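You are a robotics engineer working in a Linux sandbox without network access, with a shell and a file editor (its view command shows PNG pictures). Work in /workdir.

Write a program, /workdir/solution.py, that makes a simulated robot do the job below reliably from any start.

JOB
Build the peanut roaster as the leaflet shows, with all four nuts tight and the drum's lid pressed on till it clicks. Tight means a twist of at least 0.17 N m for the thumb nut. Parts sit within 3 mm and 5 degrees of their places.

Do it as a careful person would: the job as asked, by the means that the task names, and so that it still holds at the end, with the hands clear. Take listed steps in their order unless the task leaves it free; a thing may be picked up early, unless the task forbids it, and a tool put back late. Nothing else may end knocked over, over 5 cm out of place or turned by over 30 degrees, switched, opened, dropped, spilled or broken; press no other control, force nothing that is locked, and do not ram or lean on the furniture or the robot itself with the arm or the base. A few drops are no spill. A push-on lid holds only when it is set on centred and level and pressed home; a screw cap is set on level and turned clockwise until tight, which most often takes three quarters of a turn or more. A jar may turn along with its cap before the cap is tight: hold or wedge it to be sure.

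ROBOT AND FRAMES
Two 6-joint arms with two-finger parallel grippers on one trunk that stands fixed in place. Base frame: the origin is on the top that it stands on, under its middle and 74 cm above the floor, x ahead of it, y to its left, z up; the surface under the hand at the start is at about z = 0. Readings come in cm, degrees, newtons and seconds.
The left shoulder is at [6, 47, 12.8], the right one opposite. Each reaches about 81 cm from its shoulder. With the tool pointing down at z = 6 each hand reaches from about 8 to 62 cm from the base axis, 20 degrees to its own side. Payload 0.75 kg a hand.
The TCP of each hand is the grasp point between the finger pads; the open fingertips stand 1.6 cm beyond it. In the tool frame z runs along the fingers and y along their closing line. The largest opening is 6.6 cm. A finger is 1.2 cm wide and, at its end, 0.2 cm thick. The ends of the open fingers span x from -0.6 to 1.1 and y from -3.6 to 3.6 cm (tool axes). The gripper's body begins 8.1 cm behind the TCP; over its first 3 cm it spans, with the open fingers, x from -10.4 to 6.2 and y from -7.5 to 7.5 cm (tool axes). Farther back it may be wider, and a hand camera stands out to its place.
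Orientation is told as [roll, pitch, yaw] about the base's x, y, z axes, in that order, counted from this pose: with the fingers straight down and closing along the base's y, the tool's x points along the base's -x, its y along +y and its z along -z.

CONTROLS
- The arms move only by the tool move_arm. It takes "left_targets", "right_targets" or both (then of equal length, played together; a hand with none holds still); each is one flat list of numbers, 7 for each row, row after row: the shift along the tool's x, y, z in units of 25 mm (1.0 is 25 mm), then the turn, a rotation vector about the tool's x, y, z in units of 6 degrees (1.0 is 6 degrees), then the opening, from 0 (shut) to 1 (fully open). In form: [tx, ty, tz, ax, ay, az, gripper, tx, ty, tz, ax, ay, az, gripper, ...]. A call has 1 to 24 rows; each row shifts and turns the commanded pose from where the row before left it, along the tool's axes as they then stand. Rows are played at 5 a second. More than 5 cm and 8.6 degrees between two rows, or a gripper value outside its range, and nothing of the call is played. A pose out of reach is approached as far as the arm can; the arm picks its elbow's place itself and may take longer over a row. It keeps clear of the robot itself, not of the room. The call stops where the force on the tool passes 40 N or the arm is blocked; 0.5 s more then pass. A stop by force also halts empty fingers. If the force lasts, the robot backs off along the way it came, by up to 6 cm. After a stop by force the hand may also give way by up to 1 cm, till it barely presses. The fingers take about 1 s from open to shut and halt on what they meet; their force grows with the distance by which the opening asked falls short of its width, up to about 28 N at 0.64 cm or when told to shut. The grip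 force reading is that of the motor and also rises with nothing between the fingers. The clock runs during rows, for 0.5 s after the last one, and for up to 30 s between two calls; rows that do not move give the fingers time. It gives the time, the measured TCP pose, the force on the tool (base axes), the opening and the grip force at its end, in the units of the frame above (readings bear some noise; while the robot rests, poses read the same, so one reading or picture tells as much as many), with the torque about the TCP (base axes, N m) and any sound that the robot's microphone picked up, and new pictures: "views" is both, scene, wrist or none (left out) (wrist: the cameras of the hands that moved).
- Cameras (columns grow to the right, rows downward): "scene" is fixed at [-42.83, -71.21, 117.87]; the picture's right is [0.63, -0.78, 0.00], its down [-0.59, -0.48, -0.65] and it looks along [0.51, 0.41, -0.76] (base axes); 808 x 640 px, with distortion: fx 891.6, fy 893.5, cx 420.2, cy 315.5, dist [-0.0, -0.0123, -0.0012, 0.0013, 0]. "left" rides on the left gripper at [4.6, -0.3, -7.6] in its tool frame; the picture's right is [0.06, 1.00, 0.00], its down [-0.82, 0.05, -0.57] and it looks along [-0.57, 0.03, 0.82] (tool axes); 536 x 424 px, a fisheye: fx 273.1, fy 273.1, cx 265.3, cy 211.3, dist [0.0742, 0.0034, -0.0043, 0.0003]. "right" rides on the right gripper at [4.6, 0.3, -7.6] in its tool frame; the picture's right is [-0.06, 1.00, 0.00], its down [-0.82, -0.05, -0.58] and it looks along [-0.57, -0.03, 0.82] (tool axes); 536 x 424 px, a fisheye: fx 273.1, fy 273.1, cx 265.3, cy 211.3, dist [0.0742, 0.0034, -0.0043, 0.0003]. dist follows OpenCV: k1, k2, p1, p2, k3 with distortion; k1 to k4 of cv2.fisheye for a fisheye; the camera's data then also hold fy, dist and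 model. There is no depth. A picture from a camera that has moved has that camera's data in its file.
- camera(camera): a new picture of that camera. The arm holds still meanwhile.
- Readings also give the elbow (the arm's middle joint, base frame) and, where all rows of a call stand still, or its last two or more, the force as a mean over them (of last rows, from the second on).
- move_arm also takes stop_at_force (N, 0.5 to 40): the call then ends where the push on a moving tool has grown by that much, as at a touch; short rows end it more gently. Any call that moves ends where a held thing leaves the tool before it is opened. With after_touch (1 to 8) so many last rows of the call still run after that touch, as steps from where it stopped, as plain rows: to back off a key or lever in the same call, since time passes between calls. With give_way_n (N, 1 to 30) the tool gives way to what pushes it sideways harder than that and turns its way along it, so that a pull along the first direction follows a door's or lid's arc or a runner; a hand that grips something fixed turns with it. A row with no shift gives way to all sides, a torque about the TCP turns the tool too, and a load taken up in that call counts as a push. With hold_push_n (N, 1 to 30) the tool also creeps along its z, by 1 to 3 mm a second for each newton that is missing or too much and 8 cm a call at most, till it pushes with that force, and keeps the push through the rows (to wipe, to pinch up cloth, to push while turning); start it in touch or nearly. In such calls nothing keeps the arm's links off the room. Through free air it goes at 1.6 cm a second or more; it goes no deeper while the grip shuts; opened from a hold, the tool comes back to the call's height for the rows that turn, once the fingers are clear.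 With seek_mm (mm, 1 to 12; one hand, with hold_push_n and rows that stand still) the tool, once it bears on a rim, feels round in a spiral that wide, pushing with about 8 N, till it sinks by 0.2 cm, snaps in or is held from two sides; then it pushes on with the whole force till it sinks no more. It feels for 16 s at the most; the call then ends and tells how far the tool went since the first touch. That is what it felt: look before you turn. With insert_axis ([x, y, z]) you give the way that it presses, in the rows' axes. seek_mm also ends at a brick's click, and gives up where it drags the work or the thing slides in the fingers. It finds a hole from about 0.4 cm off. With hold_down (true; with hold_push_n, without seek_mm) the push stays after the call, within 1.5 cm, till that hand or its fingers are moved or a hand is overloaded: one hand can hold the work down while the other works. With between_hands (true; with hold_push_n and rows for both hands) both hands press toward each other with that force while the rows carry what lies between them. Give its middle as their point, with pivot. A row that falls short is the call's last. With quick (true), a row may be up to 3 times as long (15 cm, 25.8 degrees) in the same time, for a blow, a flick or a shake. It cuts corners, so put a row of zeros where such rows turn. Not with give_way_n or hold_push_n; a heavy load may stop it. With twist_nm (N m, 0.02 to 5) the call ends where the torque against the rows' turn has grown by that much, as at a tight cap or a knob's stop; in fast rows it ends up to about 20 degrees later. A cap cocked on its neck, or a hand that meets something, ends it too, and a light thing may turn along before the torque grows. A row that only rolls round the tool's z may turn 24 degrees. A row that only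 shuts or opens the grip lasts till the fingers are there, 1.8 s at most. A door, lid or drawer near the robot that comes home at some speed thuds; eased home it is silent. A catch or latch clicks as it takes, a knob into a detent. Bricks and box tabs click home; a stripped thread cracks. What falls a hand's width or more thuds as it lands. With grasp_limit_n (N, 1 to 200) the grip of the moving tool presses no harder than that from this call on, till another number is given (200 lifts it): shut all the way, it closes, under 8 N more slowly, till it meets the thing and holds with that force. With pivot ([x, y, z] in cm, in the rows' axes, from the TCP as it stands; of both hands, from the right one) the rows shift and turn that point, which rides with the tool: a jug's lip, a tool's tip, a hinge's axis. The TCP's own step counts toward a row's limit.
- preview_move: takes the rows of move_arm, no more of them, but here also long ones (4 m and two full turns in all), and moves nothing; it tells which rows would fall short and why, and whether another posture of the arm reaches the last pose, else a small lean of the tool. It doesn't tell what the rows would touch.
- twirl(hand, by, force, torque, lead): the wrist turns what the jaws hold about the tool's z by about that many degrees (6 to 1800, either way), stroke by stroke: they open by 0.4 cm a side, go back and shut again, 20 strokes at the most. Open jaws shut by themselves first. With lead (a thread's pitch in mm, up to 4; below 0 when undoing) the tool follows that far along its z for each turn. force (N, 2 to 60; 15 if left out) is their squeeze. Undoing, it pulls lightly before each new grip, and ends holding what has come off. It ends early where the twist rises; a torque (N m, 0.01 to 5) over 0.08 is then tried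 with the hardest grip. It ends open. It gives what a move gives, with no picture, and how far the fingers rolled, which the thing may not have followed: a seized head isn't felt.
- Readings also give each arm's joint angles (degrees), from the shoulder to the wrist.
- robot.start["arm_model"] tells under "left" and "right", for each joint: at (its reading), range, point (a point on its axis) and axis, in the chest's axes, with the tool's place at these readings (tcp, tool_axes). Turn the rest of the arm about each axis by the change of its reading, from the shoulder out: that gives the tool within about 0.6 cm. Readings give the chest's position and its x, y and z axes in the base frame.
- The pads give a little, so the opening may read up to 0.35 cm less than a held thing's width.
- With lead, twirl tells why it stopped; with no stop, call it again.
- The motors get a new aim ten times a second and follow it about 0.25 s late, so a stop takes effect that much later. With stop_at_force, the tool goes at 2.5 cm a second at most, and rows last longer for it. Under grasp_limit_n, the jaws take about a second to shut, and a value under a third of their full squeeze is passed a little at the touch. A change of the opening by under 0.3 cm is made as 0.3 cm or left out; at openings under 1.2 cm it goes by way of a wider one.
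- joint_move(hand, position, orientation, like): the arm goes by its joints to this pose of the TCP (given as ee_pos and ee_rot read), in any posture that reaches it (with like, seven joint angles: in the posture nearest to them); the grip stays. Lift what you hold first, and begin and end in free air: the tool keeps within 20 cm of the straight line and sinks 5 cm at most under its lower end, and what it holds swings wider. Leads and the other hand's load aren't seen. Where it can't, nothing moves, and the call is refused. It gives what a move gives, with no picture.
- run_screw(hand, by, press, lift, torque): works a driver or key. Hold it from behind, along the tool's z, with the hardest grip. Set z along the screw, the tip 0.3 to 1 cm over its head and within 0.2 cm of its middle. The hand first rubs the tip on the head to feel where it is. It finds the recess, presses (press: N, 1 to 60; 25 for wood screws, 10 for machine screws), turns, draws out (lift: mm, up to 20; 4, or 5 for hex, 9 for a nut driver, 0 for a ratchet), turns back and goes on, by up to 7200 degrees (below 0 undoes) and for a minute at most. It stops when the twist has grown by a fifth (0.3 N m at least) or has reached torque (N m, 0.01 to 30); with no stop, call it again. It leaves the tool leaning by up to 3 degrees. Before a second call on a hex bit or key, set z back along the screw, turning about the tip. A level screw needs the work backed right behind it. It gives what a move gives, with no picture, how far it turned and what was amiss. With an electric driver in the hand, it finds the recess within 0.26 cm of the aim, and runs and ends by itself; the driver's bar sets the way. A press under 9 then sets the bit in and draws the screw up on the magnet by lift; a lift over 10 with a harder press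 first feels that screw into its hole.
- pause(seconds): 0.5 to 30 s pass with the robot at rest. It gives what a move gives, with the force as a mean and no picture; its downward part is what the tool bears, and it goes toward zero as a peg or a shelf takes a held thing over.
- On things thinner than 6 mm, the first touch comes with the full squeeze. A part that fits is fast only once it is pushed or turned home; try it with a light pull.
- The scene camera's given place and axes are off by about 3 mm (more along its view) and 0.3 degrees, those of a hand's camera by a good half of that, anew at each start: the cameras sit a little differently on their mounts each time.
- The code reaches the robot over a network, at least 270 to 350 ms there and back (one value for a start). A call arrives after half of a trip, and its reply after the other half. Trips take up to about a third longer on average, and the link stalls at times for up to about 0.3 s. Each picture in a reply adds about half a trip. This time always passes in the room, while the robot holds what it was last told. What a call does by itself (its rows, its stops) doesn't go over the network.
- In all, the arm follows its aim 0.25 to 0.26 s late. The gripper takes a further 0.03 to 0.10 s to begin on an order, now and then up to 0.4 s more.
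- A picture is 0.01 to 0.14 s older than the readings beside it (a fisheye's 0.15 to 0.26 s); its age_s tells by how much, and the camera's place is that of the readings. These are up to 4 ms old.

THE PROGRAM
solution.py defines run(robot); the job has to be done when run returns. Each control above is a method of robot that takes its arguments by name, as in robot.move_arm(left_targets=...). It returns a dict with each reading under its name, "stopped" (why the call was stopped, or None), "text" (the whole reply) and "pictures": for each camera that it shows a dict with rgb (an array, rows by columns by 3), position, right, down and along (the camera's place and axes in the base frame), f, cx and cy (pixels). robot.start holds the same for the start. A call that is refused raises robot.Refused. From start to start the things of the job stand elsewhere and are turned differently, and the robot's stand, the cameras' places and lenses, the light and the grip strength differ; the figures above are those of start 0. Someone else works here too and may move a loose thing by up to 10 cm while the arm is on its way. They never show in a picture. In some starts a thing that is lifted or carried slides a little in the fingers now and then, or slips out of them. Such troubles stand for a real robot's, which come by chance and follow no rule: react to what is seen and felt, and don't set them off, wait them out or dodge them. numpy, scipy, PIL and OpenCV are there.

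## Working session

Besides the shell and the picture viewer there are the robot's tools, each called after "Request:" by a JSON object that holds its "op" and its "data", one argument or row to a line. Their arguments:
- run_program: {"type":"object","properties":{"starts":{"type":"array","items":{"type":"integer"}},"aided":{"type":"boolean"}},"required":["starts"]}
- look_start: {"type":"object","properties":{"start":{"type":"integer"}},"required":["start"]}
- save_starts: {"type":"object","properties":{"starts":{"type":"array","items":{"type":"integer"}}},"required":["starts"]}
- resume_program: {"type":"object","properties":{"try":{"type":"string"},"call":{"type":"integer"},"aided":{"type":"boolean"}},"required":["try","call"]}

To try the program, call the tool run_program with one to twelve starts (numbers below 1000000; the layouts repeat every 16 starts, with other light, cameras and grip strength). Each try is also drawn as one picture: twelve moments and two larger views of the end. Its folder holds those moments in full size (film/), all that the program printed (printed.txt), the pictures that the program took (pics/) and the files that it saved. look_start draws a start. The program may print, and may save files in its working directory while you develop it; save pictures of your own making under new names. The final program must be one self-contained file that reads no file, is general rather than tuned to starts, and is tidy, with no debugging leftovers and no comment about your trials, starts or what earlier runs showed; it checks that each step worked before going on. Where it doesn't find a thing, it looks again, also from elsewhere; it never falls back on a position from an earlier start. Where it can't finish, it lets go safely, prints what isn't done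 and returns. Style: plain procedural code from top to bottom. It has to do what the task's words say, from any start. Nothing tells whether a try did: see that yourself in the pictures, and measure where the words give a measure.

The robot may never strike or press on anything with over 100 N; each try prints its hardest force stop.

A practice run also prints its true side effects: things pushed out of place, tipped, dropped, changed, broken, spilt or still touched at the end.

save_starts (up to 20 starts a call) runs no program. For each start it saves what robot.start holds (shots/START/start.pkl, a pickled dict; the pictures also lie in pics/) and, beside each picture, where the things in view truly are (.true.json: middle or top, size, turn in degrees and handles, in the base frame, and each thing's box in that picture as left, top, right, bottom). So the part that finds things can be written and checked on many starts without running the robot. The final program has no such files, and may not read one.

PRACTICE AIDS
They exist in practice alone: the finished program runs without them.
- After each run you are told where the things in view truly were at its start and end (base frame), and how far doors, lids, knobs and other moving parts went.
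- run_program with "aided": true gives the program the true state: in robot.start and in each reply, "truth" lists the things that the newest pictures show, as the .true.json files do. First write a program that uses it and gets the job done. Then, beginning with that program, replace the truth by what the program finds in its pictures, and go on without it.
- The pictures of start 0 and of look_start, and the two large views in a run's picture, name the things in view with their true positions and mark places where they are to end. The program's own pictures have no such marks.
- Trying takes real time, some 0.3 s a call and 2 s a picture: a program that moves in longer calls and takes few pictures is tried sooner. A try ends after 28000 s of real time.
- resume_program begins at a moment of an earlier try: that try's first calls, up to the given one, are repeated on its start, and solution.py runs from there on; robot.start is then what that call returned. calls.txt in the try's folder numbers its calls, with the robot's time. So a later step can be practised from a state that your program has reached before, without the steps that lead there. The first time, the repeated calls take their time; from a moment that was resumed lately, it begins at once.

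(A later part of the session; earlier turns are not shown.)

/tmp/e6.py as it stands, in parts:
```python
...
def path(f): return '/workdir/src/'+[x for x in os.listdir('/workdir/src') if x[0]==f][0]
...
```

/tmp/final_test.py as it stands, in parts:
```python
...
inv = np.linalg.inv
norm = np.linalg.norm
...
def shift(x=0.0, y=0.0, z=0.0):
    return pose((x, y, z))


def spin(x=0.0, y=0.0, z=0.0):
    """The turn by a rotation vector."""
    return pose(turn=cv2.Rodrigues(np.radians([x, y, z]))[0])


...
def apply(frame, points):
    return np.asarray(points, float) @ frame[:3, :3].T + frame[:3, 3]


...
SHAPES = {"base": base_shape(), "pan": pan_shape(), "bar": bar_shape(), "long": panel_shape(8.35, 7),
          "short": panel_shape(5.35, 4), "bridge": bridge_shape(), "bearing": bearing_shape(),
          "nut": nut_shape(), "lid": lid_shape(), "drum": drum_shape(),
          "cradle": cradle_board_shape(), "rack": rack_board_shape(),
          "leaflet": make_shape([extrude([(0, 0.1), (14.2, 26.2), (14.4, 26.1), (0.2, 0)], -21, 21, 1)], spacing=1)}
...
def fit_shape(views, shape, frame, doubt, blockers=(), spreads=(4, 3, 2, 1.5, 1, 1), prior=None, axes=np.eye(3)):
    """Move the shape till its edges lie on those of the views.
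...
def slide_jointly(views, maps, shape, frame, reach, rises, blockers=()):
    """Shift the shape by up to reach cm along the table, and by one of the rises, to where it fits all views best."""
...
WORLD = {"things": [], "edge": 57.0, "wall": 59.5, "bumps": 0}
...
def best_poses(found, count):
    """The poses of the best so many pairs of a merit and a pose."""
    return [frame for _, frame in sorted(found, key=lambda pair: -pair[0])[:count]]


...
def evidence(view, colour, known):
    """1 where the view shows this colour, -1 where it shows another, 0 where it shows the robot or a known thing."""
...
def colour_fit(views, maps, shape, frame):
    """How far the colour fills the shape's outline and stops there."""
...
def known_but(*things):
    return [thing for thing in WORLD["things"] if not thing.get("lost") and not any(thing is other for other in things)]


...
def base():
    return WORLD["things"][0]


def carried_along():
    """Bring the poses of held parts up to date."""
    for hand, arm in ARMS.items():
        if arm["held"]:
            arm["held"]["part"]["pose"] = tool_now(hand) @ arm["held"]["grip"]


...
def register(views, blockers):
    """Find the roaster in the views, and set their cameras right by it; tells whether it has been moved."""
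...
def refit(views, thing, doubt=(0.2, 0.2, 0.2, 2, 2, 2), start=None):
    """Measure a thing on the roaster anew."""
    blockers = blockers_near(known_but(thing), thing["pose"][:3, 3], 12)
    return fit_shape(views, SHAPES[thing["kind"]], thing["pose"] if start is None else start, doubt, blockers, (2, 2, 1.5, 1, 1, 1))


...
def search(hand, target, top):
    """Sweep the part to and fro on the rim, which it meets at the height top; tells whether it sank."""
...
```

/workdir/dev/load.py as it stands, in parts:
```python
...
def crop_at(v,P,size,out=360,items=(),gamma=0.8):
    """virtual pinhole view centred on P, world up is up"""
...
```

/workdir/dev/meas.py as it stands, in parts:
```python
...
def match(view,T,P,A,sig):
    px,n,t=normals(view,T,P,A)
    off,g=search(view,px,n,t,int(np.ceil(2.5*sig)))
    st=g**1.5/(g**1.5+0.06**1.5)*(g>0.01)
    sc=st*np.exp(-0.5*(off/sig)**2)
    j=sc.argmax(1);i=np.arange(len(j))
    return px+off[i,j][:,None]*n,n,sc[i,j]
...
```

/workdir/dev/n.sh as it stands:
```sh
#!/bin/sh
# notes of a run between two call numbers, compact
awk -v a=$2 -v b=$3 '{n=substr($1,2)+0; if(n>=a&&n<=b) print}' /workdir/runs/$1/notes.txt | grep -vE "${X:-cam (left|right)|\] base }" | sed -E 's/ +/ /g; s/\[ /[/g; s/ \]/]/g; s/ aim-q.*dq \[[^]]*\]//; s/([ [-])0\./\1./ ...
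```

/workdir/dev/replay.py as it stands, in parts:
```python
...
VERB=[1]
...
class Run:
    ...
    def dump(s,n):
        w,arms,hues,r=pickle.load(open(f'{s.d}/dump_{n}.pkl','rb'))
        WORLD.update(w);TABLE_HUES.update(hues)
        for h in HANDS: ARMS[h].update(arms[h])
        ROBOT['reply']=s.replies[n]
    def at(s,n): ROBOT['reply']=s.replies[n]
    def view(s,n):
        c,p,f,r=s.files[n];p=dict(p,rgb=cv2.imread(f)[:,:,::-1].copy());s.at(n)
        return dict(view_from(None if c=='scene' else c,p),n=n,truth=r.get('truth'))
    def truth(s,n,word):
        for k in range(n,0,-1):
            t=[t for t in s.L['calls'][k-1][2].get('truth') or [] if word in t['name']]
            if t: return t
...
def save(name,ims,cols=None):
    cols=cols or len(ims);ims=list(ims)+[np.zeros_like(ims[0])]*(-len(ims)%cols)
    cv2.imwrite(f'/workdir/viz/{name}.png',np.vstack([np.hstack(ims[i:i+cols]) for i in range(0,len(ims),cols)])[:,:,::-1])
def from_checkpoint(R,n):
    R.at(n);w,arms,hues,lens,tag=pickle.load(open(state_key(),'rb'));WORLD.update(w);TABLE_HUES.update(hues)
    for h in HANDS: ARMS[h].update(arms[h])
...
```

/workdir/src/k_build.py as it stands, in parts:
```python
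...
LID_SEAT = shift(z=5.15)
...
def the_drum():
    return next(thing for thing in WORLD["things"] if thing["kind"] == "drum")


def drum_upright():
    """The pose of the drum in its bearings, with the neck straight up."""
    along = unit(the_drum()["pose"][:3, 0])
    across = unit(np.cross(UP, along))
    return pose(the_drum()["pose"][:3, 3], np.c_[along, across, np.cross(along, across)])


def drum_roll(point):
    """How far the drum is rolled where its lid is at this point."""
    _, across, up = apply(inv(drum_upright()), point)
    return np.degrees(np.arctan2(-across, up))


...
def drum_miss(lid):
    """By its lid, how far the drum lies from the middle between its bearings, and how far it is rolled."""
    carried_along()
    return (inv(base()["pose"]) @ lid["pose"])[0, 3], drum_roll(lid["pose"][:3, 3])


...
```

```bash
cd /workdir && dev/n.sh 029_start53 146 164 | cut -c1-150; cat > /tmp/b1.py <<'E'
exec(open('/workdir/dev/replay.py').read())
R=Run('029_start53')
for n in list(range(146,166))+list(range(168,180)):
    t=R.L['calls'][n-1][2].get('truth') or []
    d=[x for x in t if 'drum' in x['name']];b=[x for x in t if 'base' in x['name']]
    print(n,[(x['centre'],x['tilt']) for x in d],[(x['centre'],x['yaw']) for x in b])
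R.dump(164)
lid=[t for t in WORLD['things'] if t['kind']=='lid'][0]
R.at(146);carried_along()
ims=[]
V=[R.view(n) for n in (145,146)]
register(V,[(SHAPES['lid'],lid['pose'])])
f=refit(V,the_drum())
for v in V: ims.append(crop_at(v,apply(f['pose'],[0,0,6]),14,600,[(SHAPES['drum'],f['pose'],(255,0,0)),(SHAPES['lid'],lid['pose'],(0,255,0))]))
save('pv',ims,2)
E
python /tmp/b1.py
```

```text
[146 250s] held lid .53 874 grip change [-.12 -.05 .14 .75 .84 -.12] []
[146 250s] off [-.05 -.16 2.46 .06 .27 -.]
[147 254s] near [.04 .11 1.49 .03 -.42 -.26] [.03 .45 .35 .05 -.27 -.2]
[148 257s] slide None .30 -> [.06 .06 .79 .78 .25 -.34] F [-2.6 2.6 4.5] 
[149 258s] slide [. .25 .] .34 -> [-.18 .08 .74 1.16 .71 -.32] F [-1.1 -1.3 4.9] 
[150 260s] slide [. -.25 .] .34 -> [.07 . .73 .56 .58 .39] F [-1.4 3.7 7.3] 
[151 262s] slide [.1 -.25 .] .24 -> [.11 -.26 .68 -.26 .5 -.06] F [-2.6 2.8 8.8] 
[152 264s] slide [.1 .25 .] .24 -> [-.29 -.34 .62 .79 .38 -.76] F [-3.2 1. 4.4] 
[153 265s] slide None -.03 -> [-.41 -.31 .58 1.16 .57 -1.02] F [-3.3 1.3 7.8] 
[154 267s] slide [-.1 .25 .] .14 -> [-.67 -.13 .5 2.32 .68 -.24] F [-4.6 -1.8 5.5] 
[155 268s] slide None -.15 -> [-.65 -.11 .51 2.38 .6 -.22] F [-2.7 -4. 15.2] 
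[156 270s] slide [-.1 -.25 .] .14 -> [.35 .1 .75 2.17 -1.42 .28] F [-1.7 -.7 13.8] 
[157 272s] slide [.03 -.25 .] .04 -> [.33 .07 .73 1.19 -.45 .61] F [-1.3 -.2 11.8] 
[158 274s] slide [.03 .25 .] .04 -> [-.17 -.09 .64 1.52 .24 -.02] F [-2.4 1. 8.1] 
[159 276s] slide [.2 .25 .] -.06 -> [-.32 -.11 .64 2.39 -.45 -.61] F [-5.3 .4 8.9] 
[160 278s] slide [.2 -.25 .] -.06 -> [.5 .08 .81 2.28 -1.85 .25] F [-1.9 -.4 15.] 
[161 280s] slide [-.2 -.25 .] -.16 -> [-.13 -.07 .65 1.57 .02 .11] F [-1.2 -.3 10.2] 
[162 282s] slide [-.2 .25 .] -.16 -> [-.48 -.13 .57 2.04 .56 -.37] F [-2. -3. 9.4] 
[163 282s] slide None -.08 -> [-.57 -.09 .55 2.2 .7 -.56] F [-4.5 -.8 10.3] 
[164 284s] TROUBLE the lid did not go in
146 [([31.7, 1.2, 11.1], 0)] [([31.5, 4.3, 4.1], -88.0)]
147 [([31.7, 1.2, 11.1], 0)] [([31.5, 4.3, 4.1], -88.0)]
148 [([31.7, 1.2, 11.1], 1)] [([31.5, 4.3, 4.1], -88.0)]
149 [([31.7, 1.2, 11.1], 3)] [([31.5, 4.3, 4.1], -88.0)]
150 [([31.7, 1.2, 11.1], 1)] [([31.5, 4.3, 4.1], -88.0)]
151 [([31.7, 1.1, 11.1], 3)] [([31.5, 4.3, 4.1], -88.0)]
152 [([31.7, 1.2, 11.1], 8)] [([31.5, 4.3, 4.1], -88.0)]
153 [([31.8, 1.3, 11.1], 9)] [([31.5, 4.3, 4.1], -88.0)]
154 [([31.8, 1.4, 11.1], 11)] [([31.5, 4.3, 4.1], -88.0)]
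155 [([31.8, 1.4, 11.1], 11)] [([31.5, 4.3, 4.1], -88.0)]
156 [([31.8, 1.4, 11.1], 1)] [([31.5, 4.3, 4.1], -88.0)]
157 [([31.8, 1.4, 11.1], 2)] [([31.5, 4.3, 4.1], -88.0)]
158 [([31.7, 1.4, 11.1], 7)] [([31.5, 4.3, 4.1], -88.0)]
159 [([31.7, 1.4, 11.1], 8)] [([31.5, 4.3, 4.1], -88.0)]
160 [([31.8, 1.4, 11.1], 1)] [([31.5, 4.3, 4.1], -88.0)]
161 [([31.7, 1.4, 11.1], 6)] [([31.5, 4.3, 4.1], -88.0)]
162 [([31.7, 1.4, 11.1], 10)] [([31.5, 4.3, 4.1], -88.0)]
163 [([31.8, 1.5, 11.1], 11)] [([31.5, 4.3, 4.1], -88.0)]
164 [([31.8, 1.5, 11.1], 11)] [([31.5, 4.3, 4.1], -88.0)]
165 [([31.8, 1.5, 11.1], 11)] [([31.5, 4.3, 4.1], -88.0)]
168 [([31.8, 1.5, 11.1], 11)] [([31.5, 4.3, 4.1], -88.0)]
169 [([31.8, 1.5, 11.1], 11)] [([31.5, 4.3, 4.1], -88.0)]
170 [([31.8, 1.4, 11.1], 11)] [([31.5, 4.3, 4.1], -88.0)]
171 [([31.8, 1.4, 11.1], 12)] [([31.5, 4.3, 4.1], -88.0)]
172 [([31.8, 1.3, 11.1], 11)] [([31.5, 4.3, 4.1], -88.0)]
173 [([31.8, 1.1, 11.1], 11)] [([31.5, 4.3, 4.1], -88.0)]
174 [([31.8, 1.2, 11.1], 19)] [([31.5, 4.3, 4.1], -88.0)]
175 [([31.8, 1.3, 11.1], 20)] [([31.5, 4.3, 4.1], -88.0)]
176 [([31.8, 1.4, 11.1], 19)] [([31.5, 4.3, 4.1], -88.0)]
177 [([31.8, 1.4, 11.1], 11)] [([31.5, 4.3, 4.1], -88.0)]
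178 [([31.8, 1.4, 11.1], 7)] [([31.5, 4.3, 4.1], -88.0)]
179 [([31.7, 1.4, 11.1], 16)] [([31.5, 4.3, 4.1], -88.0)]
base 0.59 [ 0.   -0.   -0.01]
  cam left 0.62 607 [-0.08 -0.02  0.21 -0.03 -0.02  0.01]
  cam right 0.52 2186 [ 0.09 -0.03  0.13 -0.03 -0.12 -0.04]
```

View /workdir/viz/pv.png

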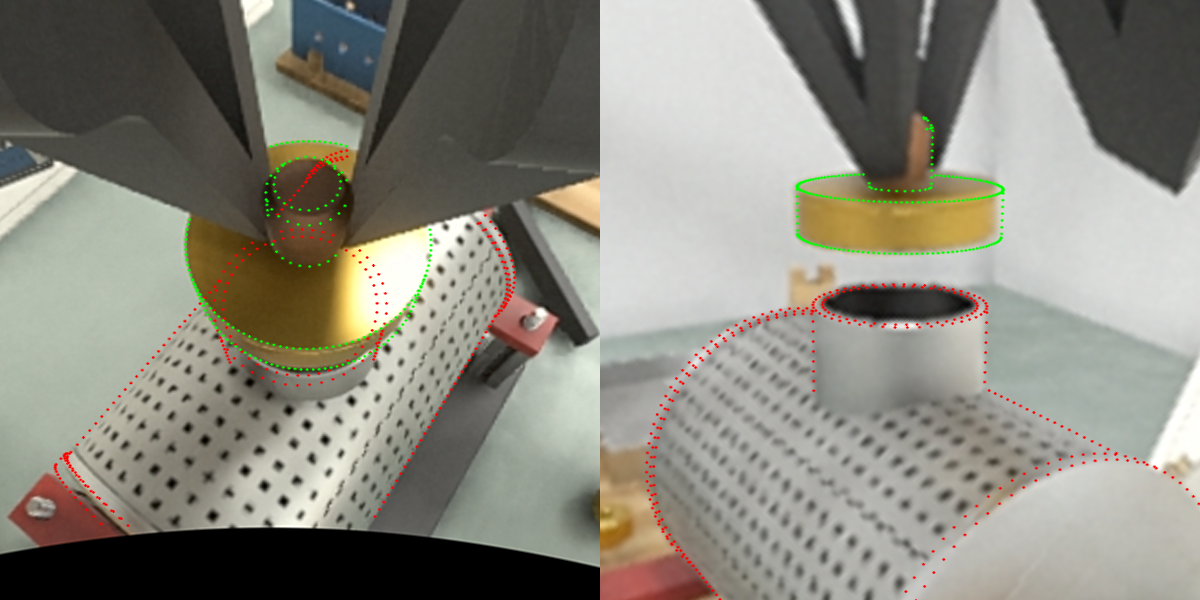

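```bash
cd /workdir && cat > /tmp/b3.py <<'E'
import re,glob,sys
for f in sorted(sum([glob.glob('/workdir/runs/%s_*/notes.txt'%p) for p in sys.argv[1:]],[])):
    t=open(f).read();i=t.find("CHECKPOINT ('done', 'drum'")
    if i<0: i=t.rfind('DRUM ')
    if i<0: continue
    out=[];cur=None
    for l in t[i:].split('\n'):
        m=re.match(r'\[(\d+) \d+s\]\s+(\w+) (.*)',l)
        if not m: continue
        n,k,r=m.groups()
        if k=='near': cur=[];out.append(cur)
        if k=='slide' and cur is not None: cur.append(' '.join(re.search(r'-> \[(.*?)\]',r)[1].split()[:3]))
        if k=='press' and cur is not None: cur.append('P'+('!' if 'snap' in r else ''))
        if k=='TROUBLE' and cur is not None: cur.append('T');cur=None
    for c in out:
        s=[x for x in c if x[0] not in 'PT']
        print(f.split('/')[3],len(s),' | '.join(s[:2]+s[2:][-1:]),''.join(x for x in c if x[0] in 'PT'))
E
python /tmp/b3.py 024 025 028 029 | cut -c1-220
```

```text
024_start11 15 -0.03 -0.07 1.07 | -0.03 -0.07 1.05 | -0.05 -0.42 0.8 T
024_start11 18 0.11 -0.04 0.85 | 0.16 -0.43 0.69 | -0.09 -0.39 0.45 T
024_start11 1 -0.06 0.1 0.32 PPPPPP!
024_start15 2 0.08 0.04 0.44 | 0.01 0.04 0.13 PPPP!
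024_start2 1 -0.02 -0.15 0.2 PPPPPP!
024_start5 3 0.03 -0.13 0.64 | 0.14 -0.17 0.39 | 0.31 -0.32 0.26 PPP!
024_start7 6 -0.04 0.11 0.55 | -0.01 0.08 0.6 | -0.28 0.24 0.36 PPPPPP!
024_start8 1 -0.21 -0.01 0.12 PPP!
024_start9 1 0.08 -0.09 0.11 PPP!
025_start16 1 0.1 0.06 0.29 PPP!
025_start17 1 0.01 0.16 0.15 PPPP!
025_start19 8 0.21 -0.32 0.82 | -0.45 -0.23 0.59 | 1.11 -0.2 0.26 T
025_start19 1 0.04 -0.06 0.09 PPPPPP!
025_start22 4 0.24 0.28 0.78 | 0.24 0.27 0.77 | 0.09 -0.4 0.19 PPPPPP!
025_start26 3 0.06 0.28 0.77 | 0.03 0.25 0.72 | -0.16 -0.13 0.12 PPP!
025_start29 8 0.01 0.06 0.83 | 0.18 0.56 0.78 | 0.42 0.18 0.28 PPP!
025_start30 21 -0.06 -0.03 1.23 | -0.04 -0.03 1.08 | -0.04 0.07 0.55 T
025_start30 13 -0.08 -0.05 0.83 | 0.27 -0.19 0.95 | 0.13 -0.02 0.81 T
025_start30 15 -0.13 -0.07 0.96 | -0.16 -0.06 1.08 | 0.1 -0.37 0.91 T
025_start30 11 0.11 0.1 0.51 | 0.11 0.11 0.51 | 0.06 0.19 0.28 PPP!
028_start48 1 0.1 0.07 0.02 PPPPPP!
028_start49 1 0.06 -0.03 0.13 PP!
028_start52 1 -0.09 -0.02 0.18 PPPPPP!
028_start53 2 0.09 -0.03 0.51 | 0.15 -0.05 0.18 PPPPPP!
028_start55 1 -0.03 -0.02 0.18 PPPPPP!
028_start57 1 -0.08 -0.05 0.19 PPP!
028_start59 1 -0.07 -0.03 0.2 PPPP!
028_start60 1 -0.1 -0.03 0.3 PPPPPPP!
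028_start61 4 0.09 -0.07 0.93 | 0.06 -0.03 0.84 | 0.09 -0.62 0.2 PPPP!
028_start62 1 0.15 -0.02 0.31 PPPPP!
029_start48 1 0.19 0.01 0.36 PPPPP!
029_start49 2 0. 0.14 0.53 | -0.18 0.53 0.17 PPP!
029_start52 1 0.07 -0.02 0.07 PPPPP!
029_start53 16 0.06 0.06 0.79 | -0.18 0.08 0.74 | -0.57 -0.09 0.55 T
029_start53 15 0.03 0.01 0.72 | -0.07 0.07 0.67 | -0.75 -0.28 0.49 T
029_start53 6 0.05 -0.22 0.75 | 0.14 -0.22 0.75 | 0.68 0.31 0.3 PPPPPPPPT
029_start53 16 0.03 0.02 0.77 | -0.26 0.2 0.69 | -0.44 -0.22 0.53 T
029_start53 7 -0.22 -0.15 0.67 | -0.13 -0.14 0.67 | -1.01 -0.4 0.42 T
029_start53 3 -0.06 -0.04 0.55 | 0.07 -0.27 0.43 | -0.03 0.36 -0.09 PPPPP!
029_start59 2 -0.09 0.09 0.61 | -0.08 0.12 0.25 PPPPP!
029_start60 5 0.14 -0.15 0.8 | 0.08 -0.29 0.83 | 0.17 -0.13 0.12 PPPPPP!
029_start61 1 0.14 0.09 0.27 PPPP!
029_start62 5 0.26 0.04 0.85 | 0.11 0.08 0.8 | -0.65 -0.23 0.25 PPPPPP!
```

```bash
cd /workdir && grep -n -A12 "^def best_fit\|^def best_poses" src/*.py | cut -c1-170; sed -n 495,504p src/h_plan.py; cat dev/sub.py; grep -n -A8 "^def known_but\|^def loose_parts" src/*.py | cut -c1-170
```

```text
src/f_survey.py:10:def best_fit(views, shape, frames, doubt, blockers=(), **options):
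src/f_survey.py-11-    return max((fit_shape(views, shape, frame, doubt, blockers, **options) for frame in frames), key=lambda fit: fit["score"])
src/f_survey.py-12-
src/f_survey.py-13-
src/f_survey.py:14:def best_poses(found, count):
src/f_survey.py-15-    """The poses of the best so many pairs of a merit and a pose."""
src/f_survey.py-16-    return [frame for _, frame in sorted(found, key=lambda pair: -pair[0])[:count]]
src/f_survey.py-17-
src/f_survey.py-18-
src/f_survey.py-19-def calibrate_mount(hand, views):
src/f_survey.py-20-    """Find where the hand's camera sits from how it sees the open fingers."""
src/f_survey.py-21-    told = ARMS[hand]["told mount"]
src/f_survey.py-22-    views = [dict(view, camera=told, robot=[]) for view in views]
src/f_survey.py-23-    slid = best_poses([slide_shape(view, OPEN_TIPS, np.eye(4), 14) for view in views[:4]], 1)[0]
src/f_survey.py-24-    tip = np.array([0.4, 0, 1.0])
src/f_survey.py-25-    starts = [shift(*(apply(slid, tip) - tip + depth * unit(tip - told[:3, 3]))) for depth in (-0.3, 0, 0.3)]
src/f_survey.py-26-    fit = best_fit(views[::2], OPEN_TIPS, starts, [0.25] * 3 + [0.25] * 3, prior=np.eye(4))
            + [("long", shift(0, y, 1)) for y in (POST_Y, -POST_Y)] + [("short", shift(x, 0, 1) @ spin(z=90)) for x in ends[::-1]]
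            + [("bridge", shift(x, 0, 6.2) @ spin(z=90)) for x in ends[::-1]] + [("nut", shift(x, y, 7.6)) for x, y in posts]
            + [("bearing", shift(x, 0, 9.97) @ spin(z=90)) for x in ends] + [("drum", shift(z=11.3)), ("lid", shift(z=16.45))])


def targets_for(kind, seat):
    """The poses in which a part of this kind may be set into the seat; the drum may be rolled upright afterwards."""
    if kind == "drum":
        return [seat @ spin(x=roll) for roll in sorted(range(-60, 61, 15), key=abs)]
    return [seat @ spin(z=yaw) for yaw in range(0, 360, 15 if kind in ROUND else 180)]
def sub(f,a,b,n=1):
    f='/workdir/src/'+[x for x in __import__('os').listdir('/workdir/src') if x[0]==f][0] if len(f)==1 else f
    s=open(f).read();assert s.count(a)>=1,(f,a);open(f,'w').write(s.replace(a,b) if n==0 else s.replace(a,b,n))
src/h_plan.py:21:def known_but(*things):
src/h_plan.py-22-    return [thing for thing in WORLD["things"] if not thing.get("lost") and not any(thing is other for other in things)]
src/h_plan.py-23-
src/h_plan.py-24-
src/h_plan.py-25-def arm_bodies(hand, q):
src/h_plan.py-26-    """The arm at these joint readings, with what it holds."""
src/h_plan.py-27-    arm = ARMS[hand]
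src/h_plan.py-28-    tool = true_tool(arm["errors"], hand, q)
src/h_plan.py-29-    bodies = hand_bodies(tool, max(arm["opening"], arm["held"]["width"] if arm["held"] else 0)) + link_bodies(hand, q)
--
src/h_plan.py:418:def loose_parts(kind):
src/h_plan.py-419-    return [thing for thing in known_but() if thing["kind"] == kind and "seat" not in thing]
src/h_plan.py-420-
src/h_plan.py-421-
src/h_plan.py-422-def easiest(parts, targets):
src/h_plan.py-423-    """The part that is best taken next, and the plan for it."""
src/h_plan.py-424-    best, chosen = {"cost": np.inf}, None
src/h_plan.py-425-    for detours in (False, True):
src/h_plan.py-426-        for part in sorted(parts, key=lambda part: norm(part["pose"][:3, 3] - targets[0][:3, 3])):
```

```bash
cd /workdir && cp -r src cache/src_ctx12 && cat > /tmp/b4.py <<'E'
exec(open('/workdir/dev/replay.py').read())
import re,time
VERB[0]=0
def measure(lid,views):
    drum=the_drum();known=known_but(lid,drum)
    register(views, [(SHAPES["lid"], lid["pose"])])
    maps = [evidence(view, "brass", known) for view in views]
    slid = [slide_jointly(views, maps, SHAPES["lid"], drum_upright() @ spin(x=roll) @ LID_SEAT, 0.6, [0]) for roll in range(-60, 61, 6)]
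    fits=[fit_shape(views,SHAPES['lid'],drum_upright() @ shift(x=(inv(drum_upright())@f)[0,3])@spin(x=drum_roll(f[:3,3]))@LID_SEAT,(0.3,0.3,0.1,2,1,1),(),(3,2,1.5,1,1,1)) for f in best_poses(slid,4)]
    for f in fits: f['c']=colour_fit(views,maps,SHAPES['lid'],f['pose'])
    fit=max(fits,key=lambda f:f['score']+0.3*f['c'])
    a=drum_miss(fit)
    loc=apply(inv(base()['pose']@shift(z=11.3)),fit['pose'][:3,3]);b=np.degrees(np.arctan2(-loc[1],loc[2]))
    start=drum_upright() @ shift(x=(inv(drum_upright())@fit['pose'])[0,3])@spin(x=a[1])
    drum['pose']=start;lid['pose']=fit['pose']
    j=refit(views,drum,(0.05,0.1,0.1,1,.5,.5));drum['pose']=j['pose']
    c=drum_miss(fit)
    return "sc %.2f col %.2f along %.2f roll: old axle %.1f base %.1f refit %.1f (%.2f) r %.2f"%(fit['score'],fit['c'],a[0],a[1],b,c[1],j['score'],norm(apply(inv(drum['pose']),fit['pose'][:3,3])[1:]))
for name in sorted(os.path.basename(p) for p in glob.glob('/workdir/runs/%s_*'%sys.argv[1])):
    R=Run(name);txt=open(R.d+'/notes.txt').read();print(name)
    cps=[int(x) for x in re.findall(r"\[(\d+) \d+s\] CHECKPOINT",txt)];nd=[int(x) for x in re.findall(r"\[(\d+) \d+s\] DRUM ",txt)][-1]
    c=min(x for x in cps if x>=nd)
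    for m in re.finditer(r"\[(\d+) \d+s\]\s+(LID|before) ",txt):
        n=int(m[1]);from_checkpoint(R,c);lid=[t for t in WORLD['things'] if t['kind']=='lid'][0];lid['pose']=the_drum()['pose']@LID_SEAT;lid['lost']=None
        V=[R.view(x) for x in (n-1,n)];t0=time.time();s=measure(lid,V)
        d,b=R.truth(n,'drum')[0],R.truth(n,'base')[0]
        print(' ',n,m[2][:3],s,'TRUE',d['tilt'],round(float(spin(z=b["yaw"])[:3, 0] @ np.subtract(d["centre"], b["centre"]) - 3.1), 2))
E
python /tmp/b4.py 029
```

```text
029_start48
  184 bef sc 0.42 col 0.71 along -0.13 roll: old axle 0.2 base -0.9 refit -0.4 (0.43) r 5.12 TRUE 0 -0.1
  197 LID sc 0.41 col 0.73 along -0.01 roll: old axle -0.3 base -1.4 refit -0.5 (0.45) r 5.06 TRUE 0 -0.0
  207 bef sc 0.42 col 0.71 along 0.21 roll: old axle -0.8 base -2.1 refit -0.5 (0.64) r 5.07 TRUE 1 0.2
  220 LID sc 0.45 col 0.85 along -0.07 roll: old axle -2.4 base -3.5 refit -3.2 (0.64) r 5.01 TRUE 3 0.1
  231 bef sc 0.42 col 0.66 along 0.15 roll: old axle -3.6 base -4.8 refit -4.1 (0.62) r 5.08 TRUE 4 0.2
  247 LID sc 0.41 col 0.82 along 0.13 roll: old axle 8.4 base 7.4 refit 7.2 (0.58) r 5.12 TRUE 8 0.1
  250 LID sc 0.44 col 0.84 along 0.13 roll: old axle 8.5 base 7.5 refit 7.3 (0.59) r 5.12 TRUE 8 0.1
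029_start49
  142 bef sc 0.43 col 0.71 along 0.23 roll: old axle 0.6 base -1.1 refit 0.5 (0.58) r 5.17 TRUE 0 0.3
  153 LID sc 0.47 col 0.71 along 0.13 roll: old axle 1.1 base -0.6 refit -0.1 (0.55) r 5.11 TRUE 0 0.1
  162 bef sc 0.43 col 0.76 along 0.29 roll: old axle 1.1 base -0.5 refit 0.2 (0.51) r 5.26 TRUE 0 0.3
  176 LID sc 0.46 col 0.73 along 0.13 roll: old axle -1.7 base -3.4 refit -2.3 (0.53) r 5.16 TRUE 2 0.1
  187 bef sc 0.42 col 0.71 along 0.19 roll: old axle -1.0 base -2.7 refit -1.3 (0.53) r 5.24 TRUE 2 0.2
  197 LID sc 0.43 col 0.74 along 0.29 roll: old axle -0.1 base -1.8 refit -0.6 (0.53) r 5.17 TRUE 0 0.3
  200 LID sc 0.43 col 0.74 along 0.28 roll: old axle 0.1 base -1.5 refit -0.4 (0.51) r 5.17 TRUE 0 0.3
029_start52
  157 bef sc 0.51 col 0.62 along 0.08 roll: old axle -0.5 base -1.5 refit -0.3 (0.42) r 5.18 TRUE 0 0.01
  170 LID sc 0.50 col 0.58 along -0.06 roll: old axle -1.0 base -1.9 refit -0.6 (0.51) r 5.12 TRUE 0 -0.09
  184 LID sc 0.54 col 0.73 along -0.12 roll: old axle 9.4 base 8.6 refit 8.9 (0.66) r 5.08 TRUE 9 -0.09
  202 bef sc 0.41 col 0.56 along -0.17 roll: old axle 14.3 base 13.5 refit 14.1 (0.57) r 5.16 TRUE 14 -0.08
  214 LID sc 0.46 col 0.80 along 0.06 roll: old axle 15.2 base 14.4 refit 15.2 (0.54) r 5.17 TRUE 15 0.11
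  217 LID sc 0.45 col 0.79 along 0.06 roll: old axle 15.2 base 14.4 refit 15.2 (0.53) r 5.18 TRUE 15 0.11
029_start53
  275 bef sc 0.49 col 0.60 along -0.08 roll: old axle 0.0 base -0.3 refit 0.0 (0.44) r 5.13 TRUE 1 -0.09
  287 LID sc 0.45 col 0.68 along -0.04 roll: old axle -1.0 base -1.3 refit 0.1 (0.49) r 5.22 TRUE 0 -0.09
  296 bef sc 0.47 col 0.73 along -0.11 roll: old axle -2.3 base -2.7 refit -1.5 (0.55) r 5.13 TRUE 2 -0.09
  310 LID sc 0.49 col 0.79 along -0.07 roll: old axle -4.3 base -4.7 refit -3.8 (0.63) r 5.13 TRUE 4 0.01
  320 bef sc 0.53 col 0.77 along -0.05 roll: old axle -3.1 base -3.5 refit -2.4 (0.69) r 5.12 TRUE 3 -0.09
  336 LID sc 0.47 col 0.85 along 0.29 roll: old axle -9.4 base -9.8 refit -10.4 (0.71) r 5.21 TRUE 11 -0.0
  339 LID sc 0.47 col 0.84 along 0.28 roll: old axle -9.8 base -10.2 refit -10.7 (0.71) r 5.24 TRUE 11 -0.0
029_start59
  176 bef sc 0.51 col 0.79 along -0.18 roll: old axle -0.3 base -1.4 refit -1.0 (0.46) r 5.29 TRUE 2 -6.4
  188 LID sc 0.46 col 0.79 along -0.08 roll: old axle 0.3 base -0.9 refit -1.0 (0.51) r 5.13 TRUE 1 -6.2
  198 bef sc 0.51 col 0.73 along -0.03 roll: old axle 0.9 base -0.3 refit -0.9 (0.65) r 5.17 TRUE 1 -6.2
  211 LID sc 0.48 col 0.84 along 0.01 roll: old axle -14.9 base -16.3 refit -15.0 (0.63) r 5.14 TRUE 15 -6.1
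  222 bef sc 0.47 col 0.67 along 0.01 roll: old axle -14.7 base -16.1 refit -15.2 (0.68) r 5.11 TRUE 15 -6.1
  234 LID sc 0.49 col 0.87 along 0.06 roll: old axle 1.7 base 0.5 refit 0.3 (0.61) r 5.14 TRUE 0 -6.1
  237 LID sc 0.49 col 0.87 along 0.06 roll: old axle 1.6 base 0.4 refit 0.4 (0.59) r 5.15 TRUE 0 -6.1
029_start60
  150 bef sc 0.51 col 0.54 along -0.24 roll: old axle 0.8 base -0.9 refit 1.3 (0.47) r 5.10 TRUE 1 -0.2
  161 LID sc 0.52 col 0.46 along -0.17 roll: old axle 3.4 base 1.7 refit 3.2 (0.55) r 5.14 TRUE 3 -0.2
  172 bef sc 0.51 col 0.37 along -0.17 roll: old axle 2.7 base 0.9 refit 2.3 (0.54) r 5.12 TRUE 2 -0.2
  182 LID sc 0.51 col 0.67 along -0.10 roll: old axle 2.8 base 1.1 refit 2.7 (0.57) r 5.15 TRUE 2 -0.1
  191 bef sc 0.50 col 0.36 along -0.14 roll: old axle 3.0 base 1.3 refit 2.7 (0.54) r 5.14 TRUE 3 -0.1
  201 LID sc 0.54 col 0.72 along -0.06 roll: old axle -1.1 base -2.8 refit -1.0 (0.59) r 5.17 TRUE 1 -0.1
  211 bef sc 0.51 col 0.70 along -0.05 roll: old axle -2.3 base -4.0 refit -1.6 (0.70) r 5.11 TRUE 2 -0.1
  221 LID sc 0.53 col 0.82 along -0.06 roll: old axle -0.6 base -2.3 refit -0.5 (0.68) r 5.06 TRUE 1 -0.1
  224 LID sc 0.54 col 0.82 along -0.07 roll: old axle -0.6 base -2.3 refit -0.4 (0.68) r 5.05 TRUE 1 -0.1
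029_start61
  162 bef sc 0.43 col 0.72 along 0.12 roll: old axle 0.1 base 1.1 refit -0.5 (0.53) r 5.07 TRUE 0 0.1
  174 LID sc 0.46 col 0.71 along -0.07 roll: old axle -1.6 base -0.6 refit -1.4 (0.54) r 5.14 TRUE 1 0.0
  193 bef sc 0.46 col 0.55 along 0.05 roll: old axle -13.8 base -12.7 refit -13.6 (0.57) r 5.13 TRUE 14 0.0
  208 LID sc 0.42 col 0.84 along -0.15 roll: old axle 6.1 base 7.0 refit 5.7 (0.43) r 5.09 TRUE 6 -0.1
  220 bef sc 0.39 col 0.65 along -0.12 roll: old axle 3.6 base 4.5 refit 3.8 (0.59) r 5.13 TRUE 4 -0.1
  232 LID sc 0.41 col 0.76 along 0.05 roll: old axle 0.4 base 1.3 refit 1.2 (0.61) r 5.01 TRUE 1 0.0
029_start62
  148 bef sc 0.49 col 0.74 along 0.03 roll: old axle 1.0 base 0.1 refit 1.3 (0.51) r 5.19 TRUE 1 0.03
  162 LID sc 0.45 col 0.73 along -0.01 roll: old axle -1.6 base -2.5 refit -2.1 (0.53) r 5.21 TRUE 2 -0.07
  171 bef sc 0.47 col 0.67 along -0.04 roll: old axle -0.9 base -1.8 refit -1.4 (0.61) r 5.20 TRUE 2 -0.07
  184 LID sc 0.46 col 0.76 along 0.12 roll: old axle -1.5 base -2.4 refit -1.9 (0.65) r 5.16 TRUE 1 0.12
  192 bef sc 0.47 col 0.69 along 0.13 roll: old axle -0.4 base -1.3 refit -0.9 (0.59) r 5.19 TRUE 1 0.14
  205 LID sc 0.47 col 0.77 along 0.16 roll: old axle -1.5 base -2.4 refit -1.9 (0.64) r 5.15 TRUE 2 0.14
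  208 LID sc 0.47 col 0.77 along 0.16 roll: old axle -1.4 base -2.3 refit -1.8 (0.64) r 5.15 TRUE 2 0.14
```

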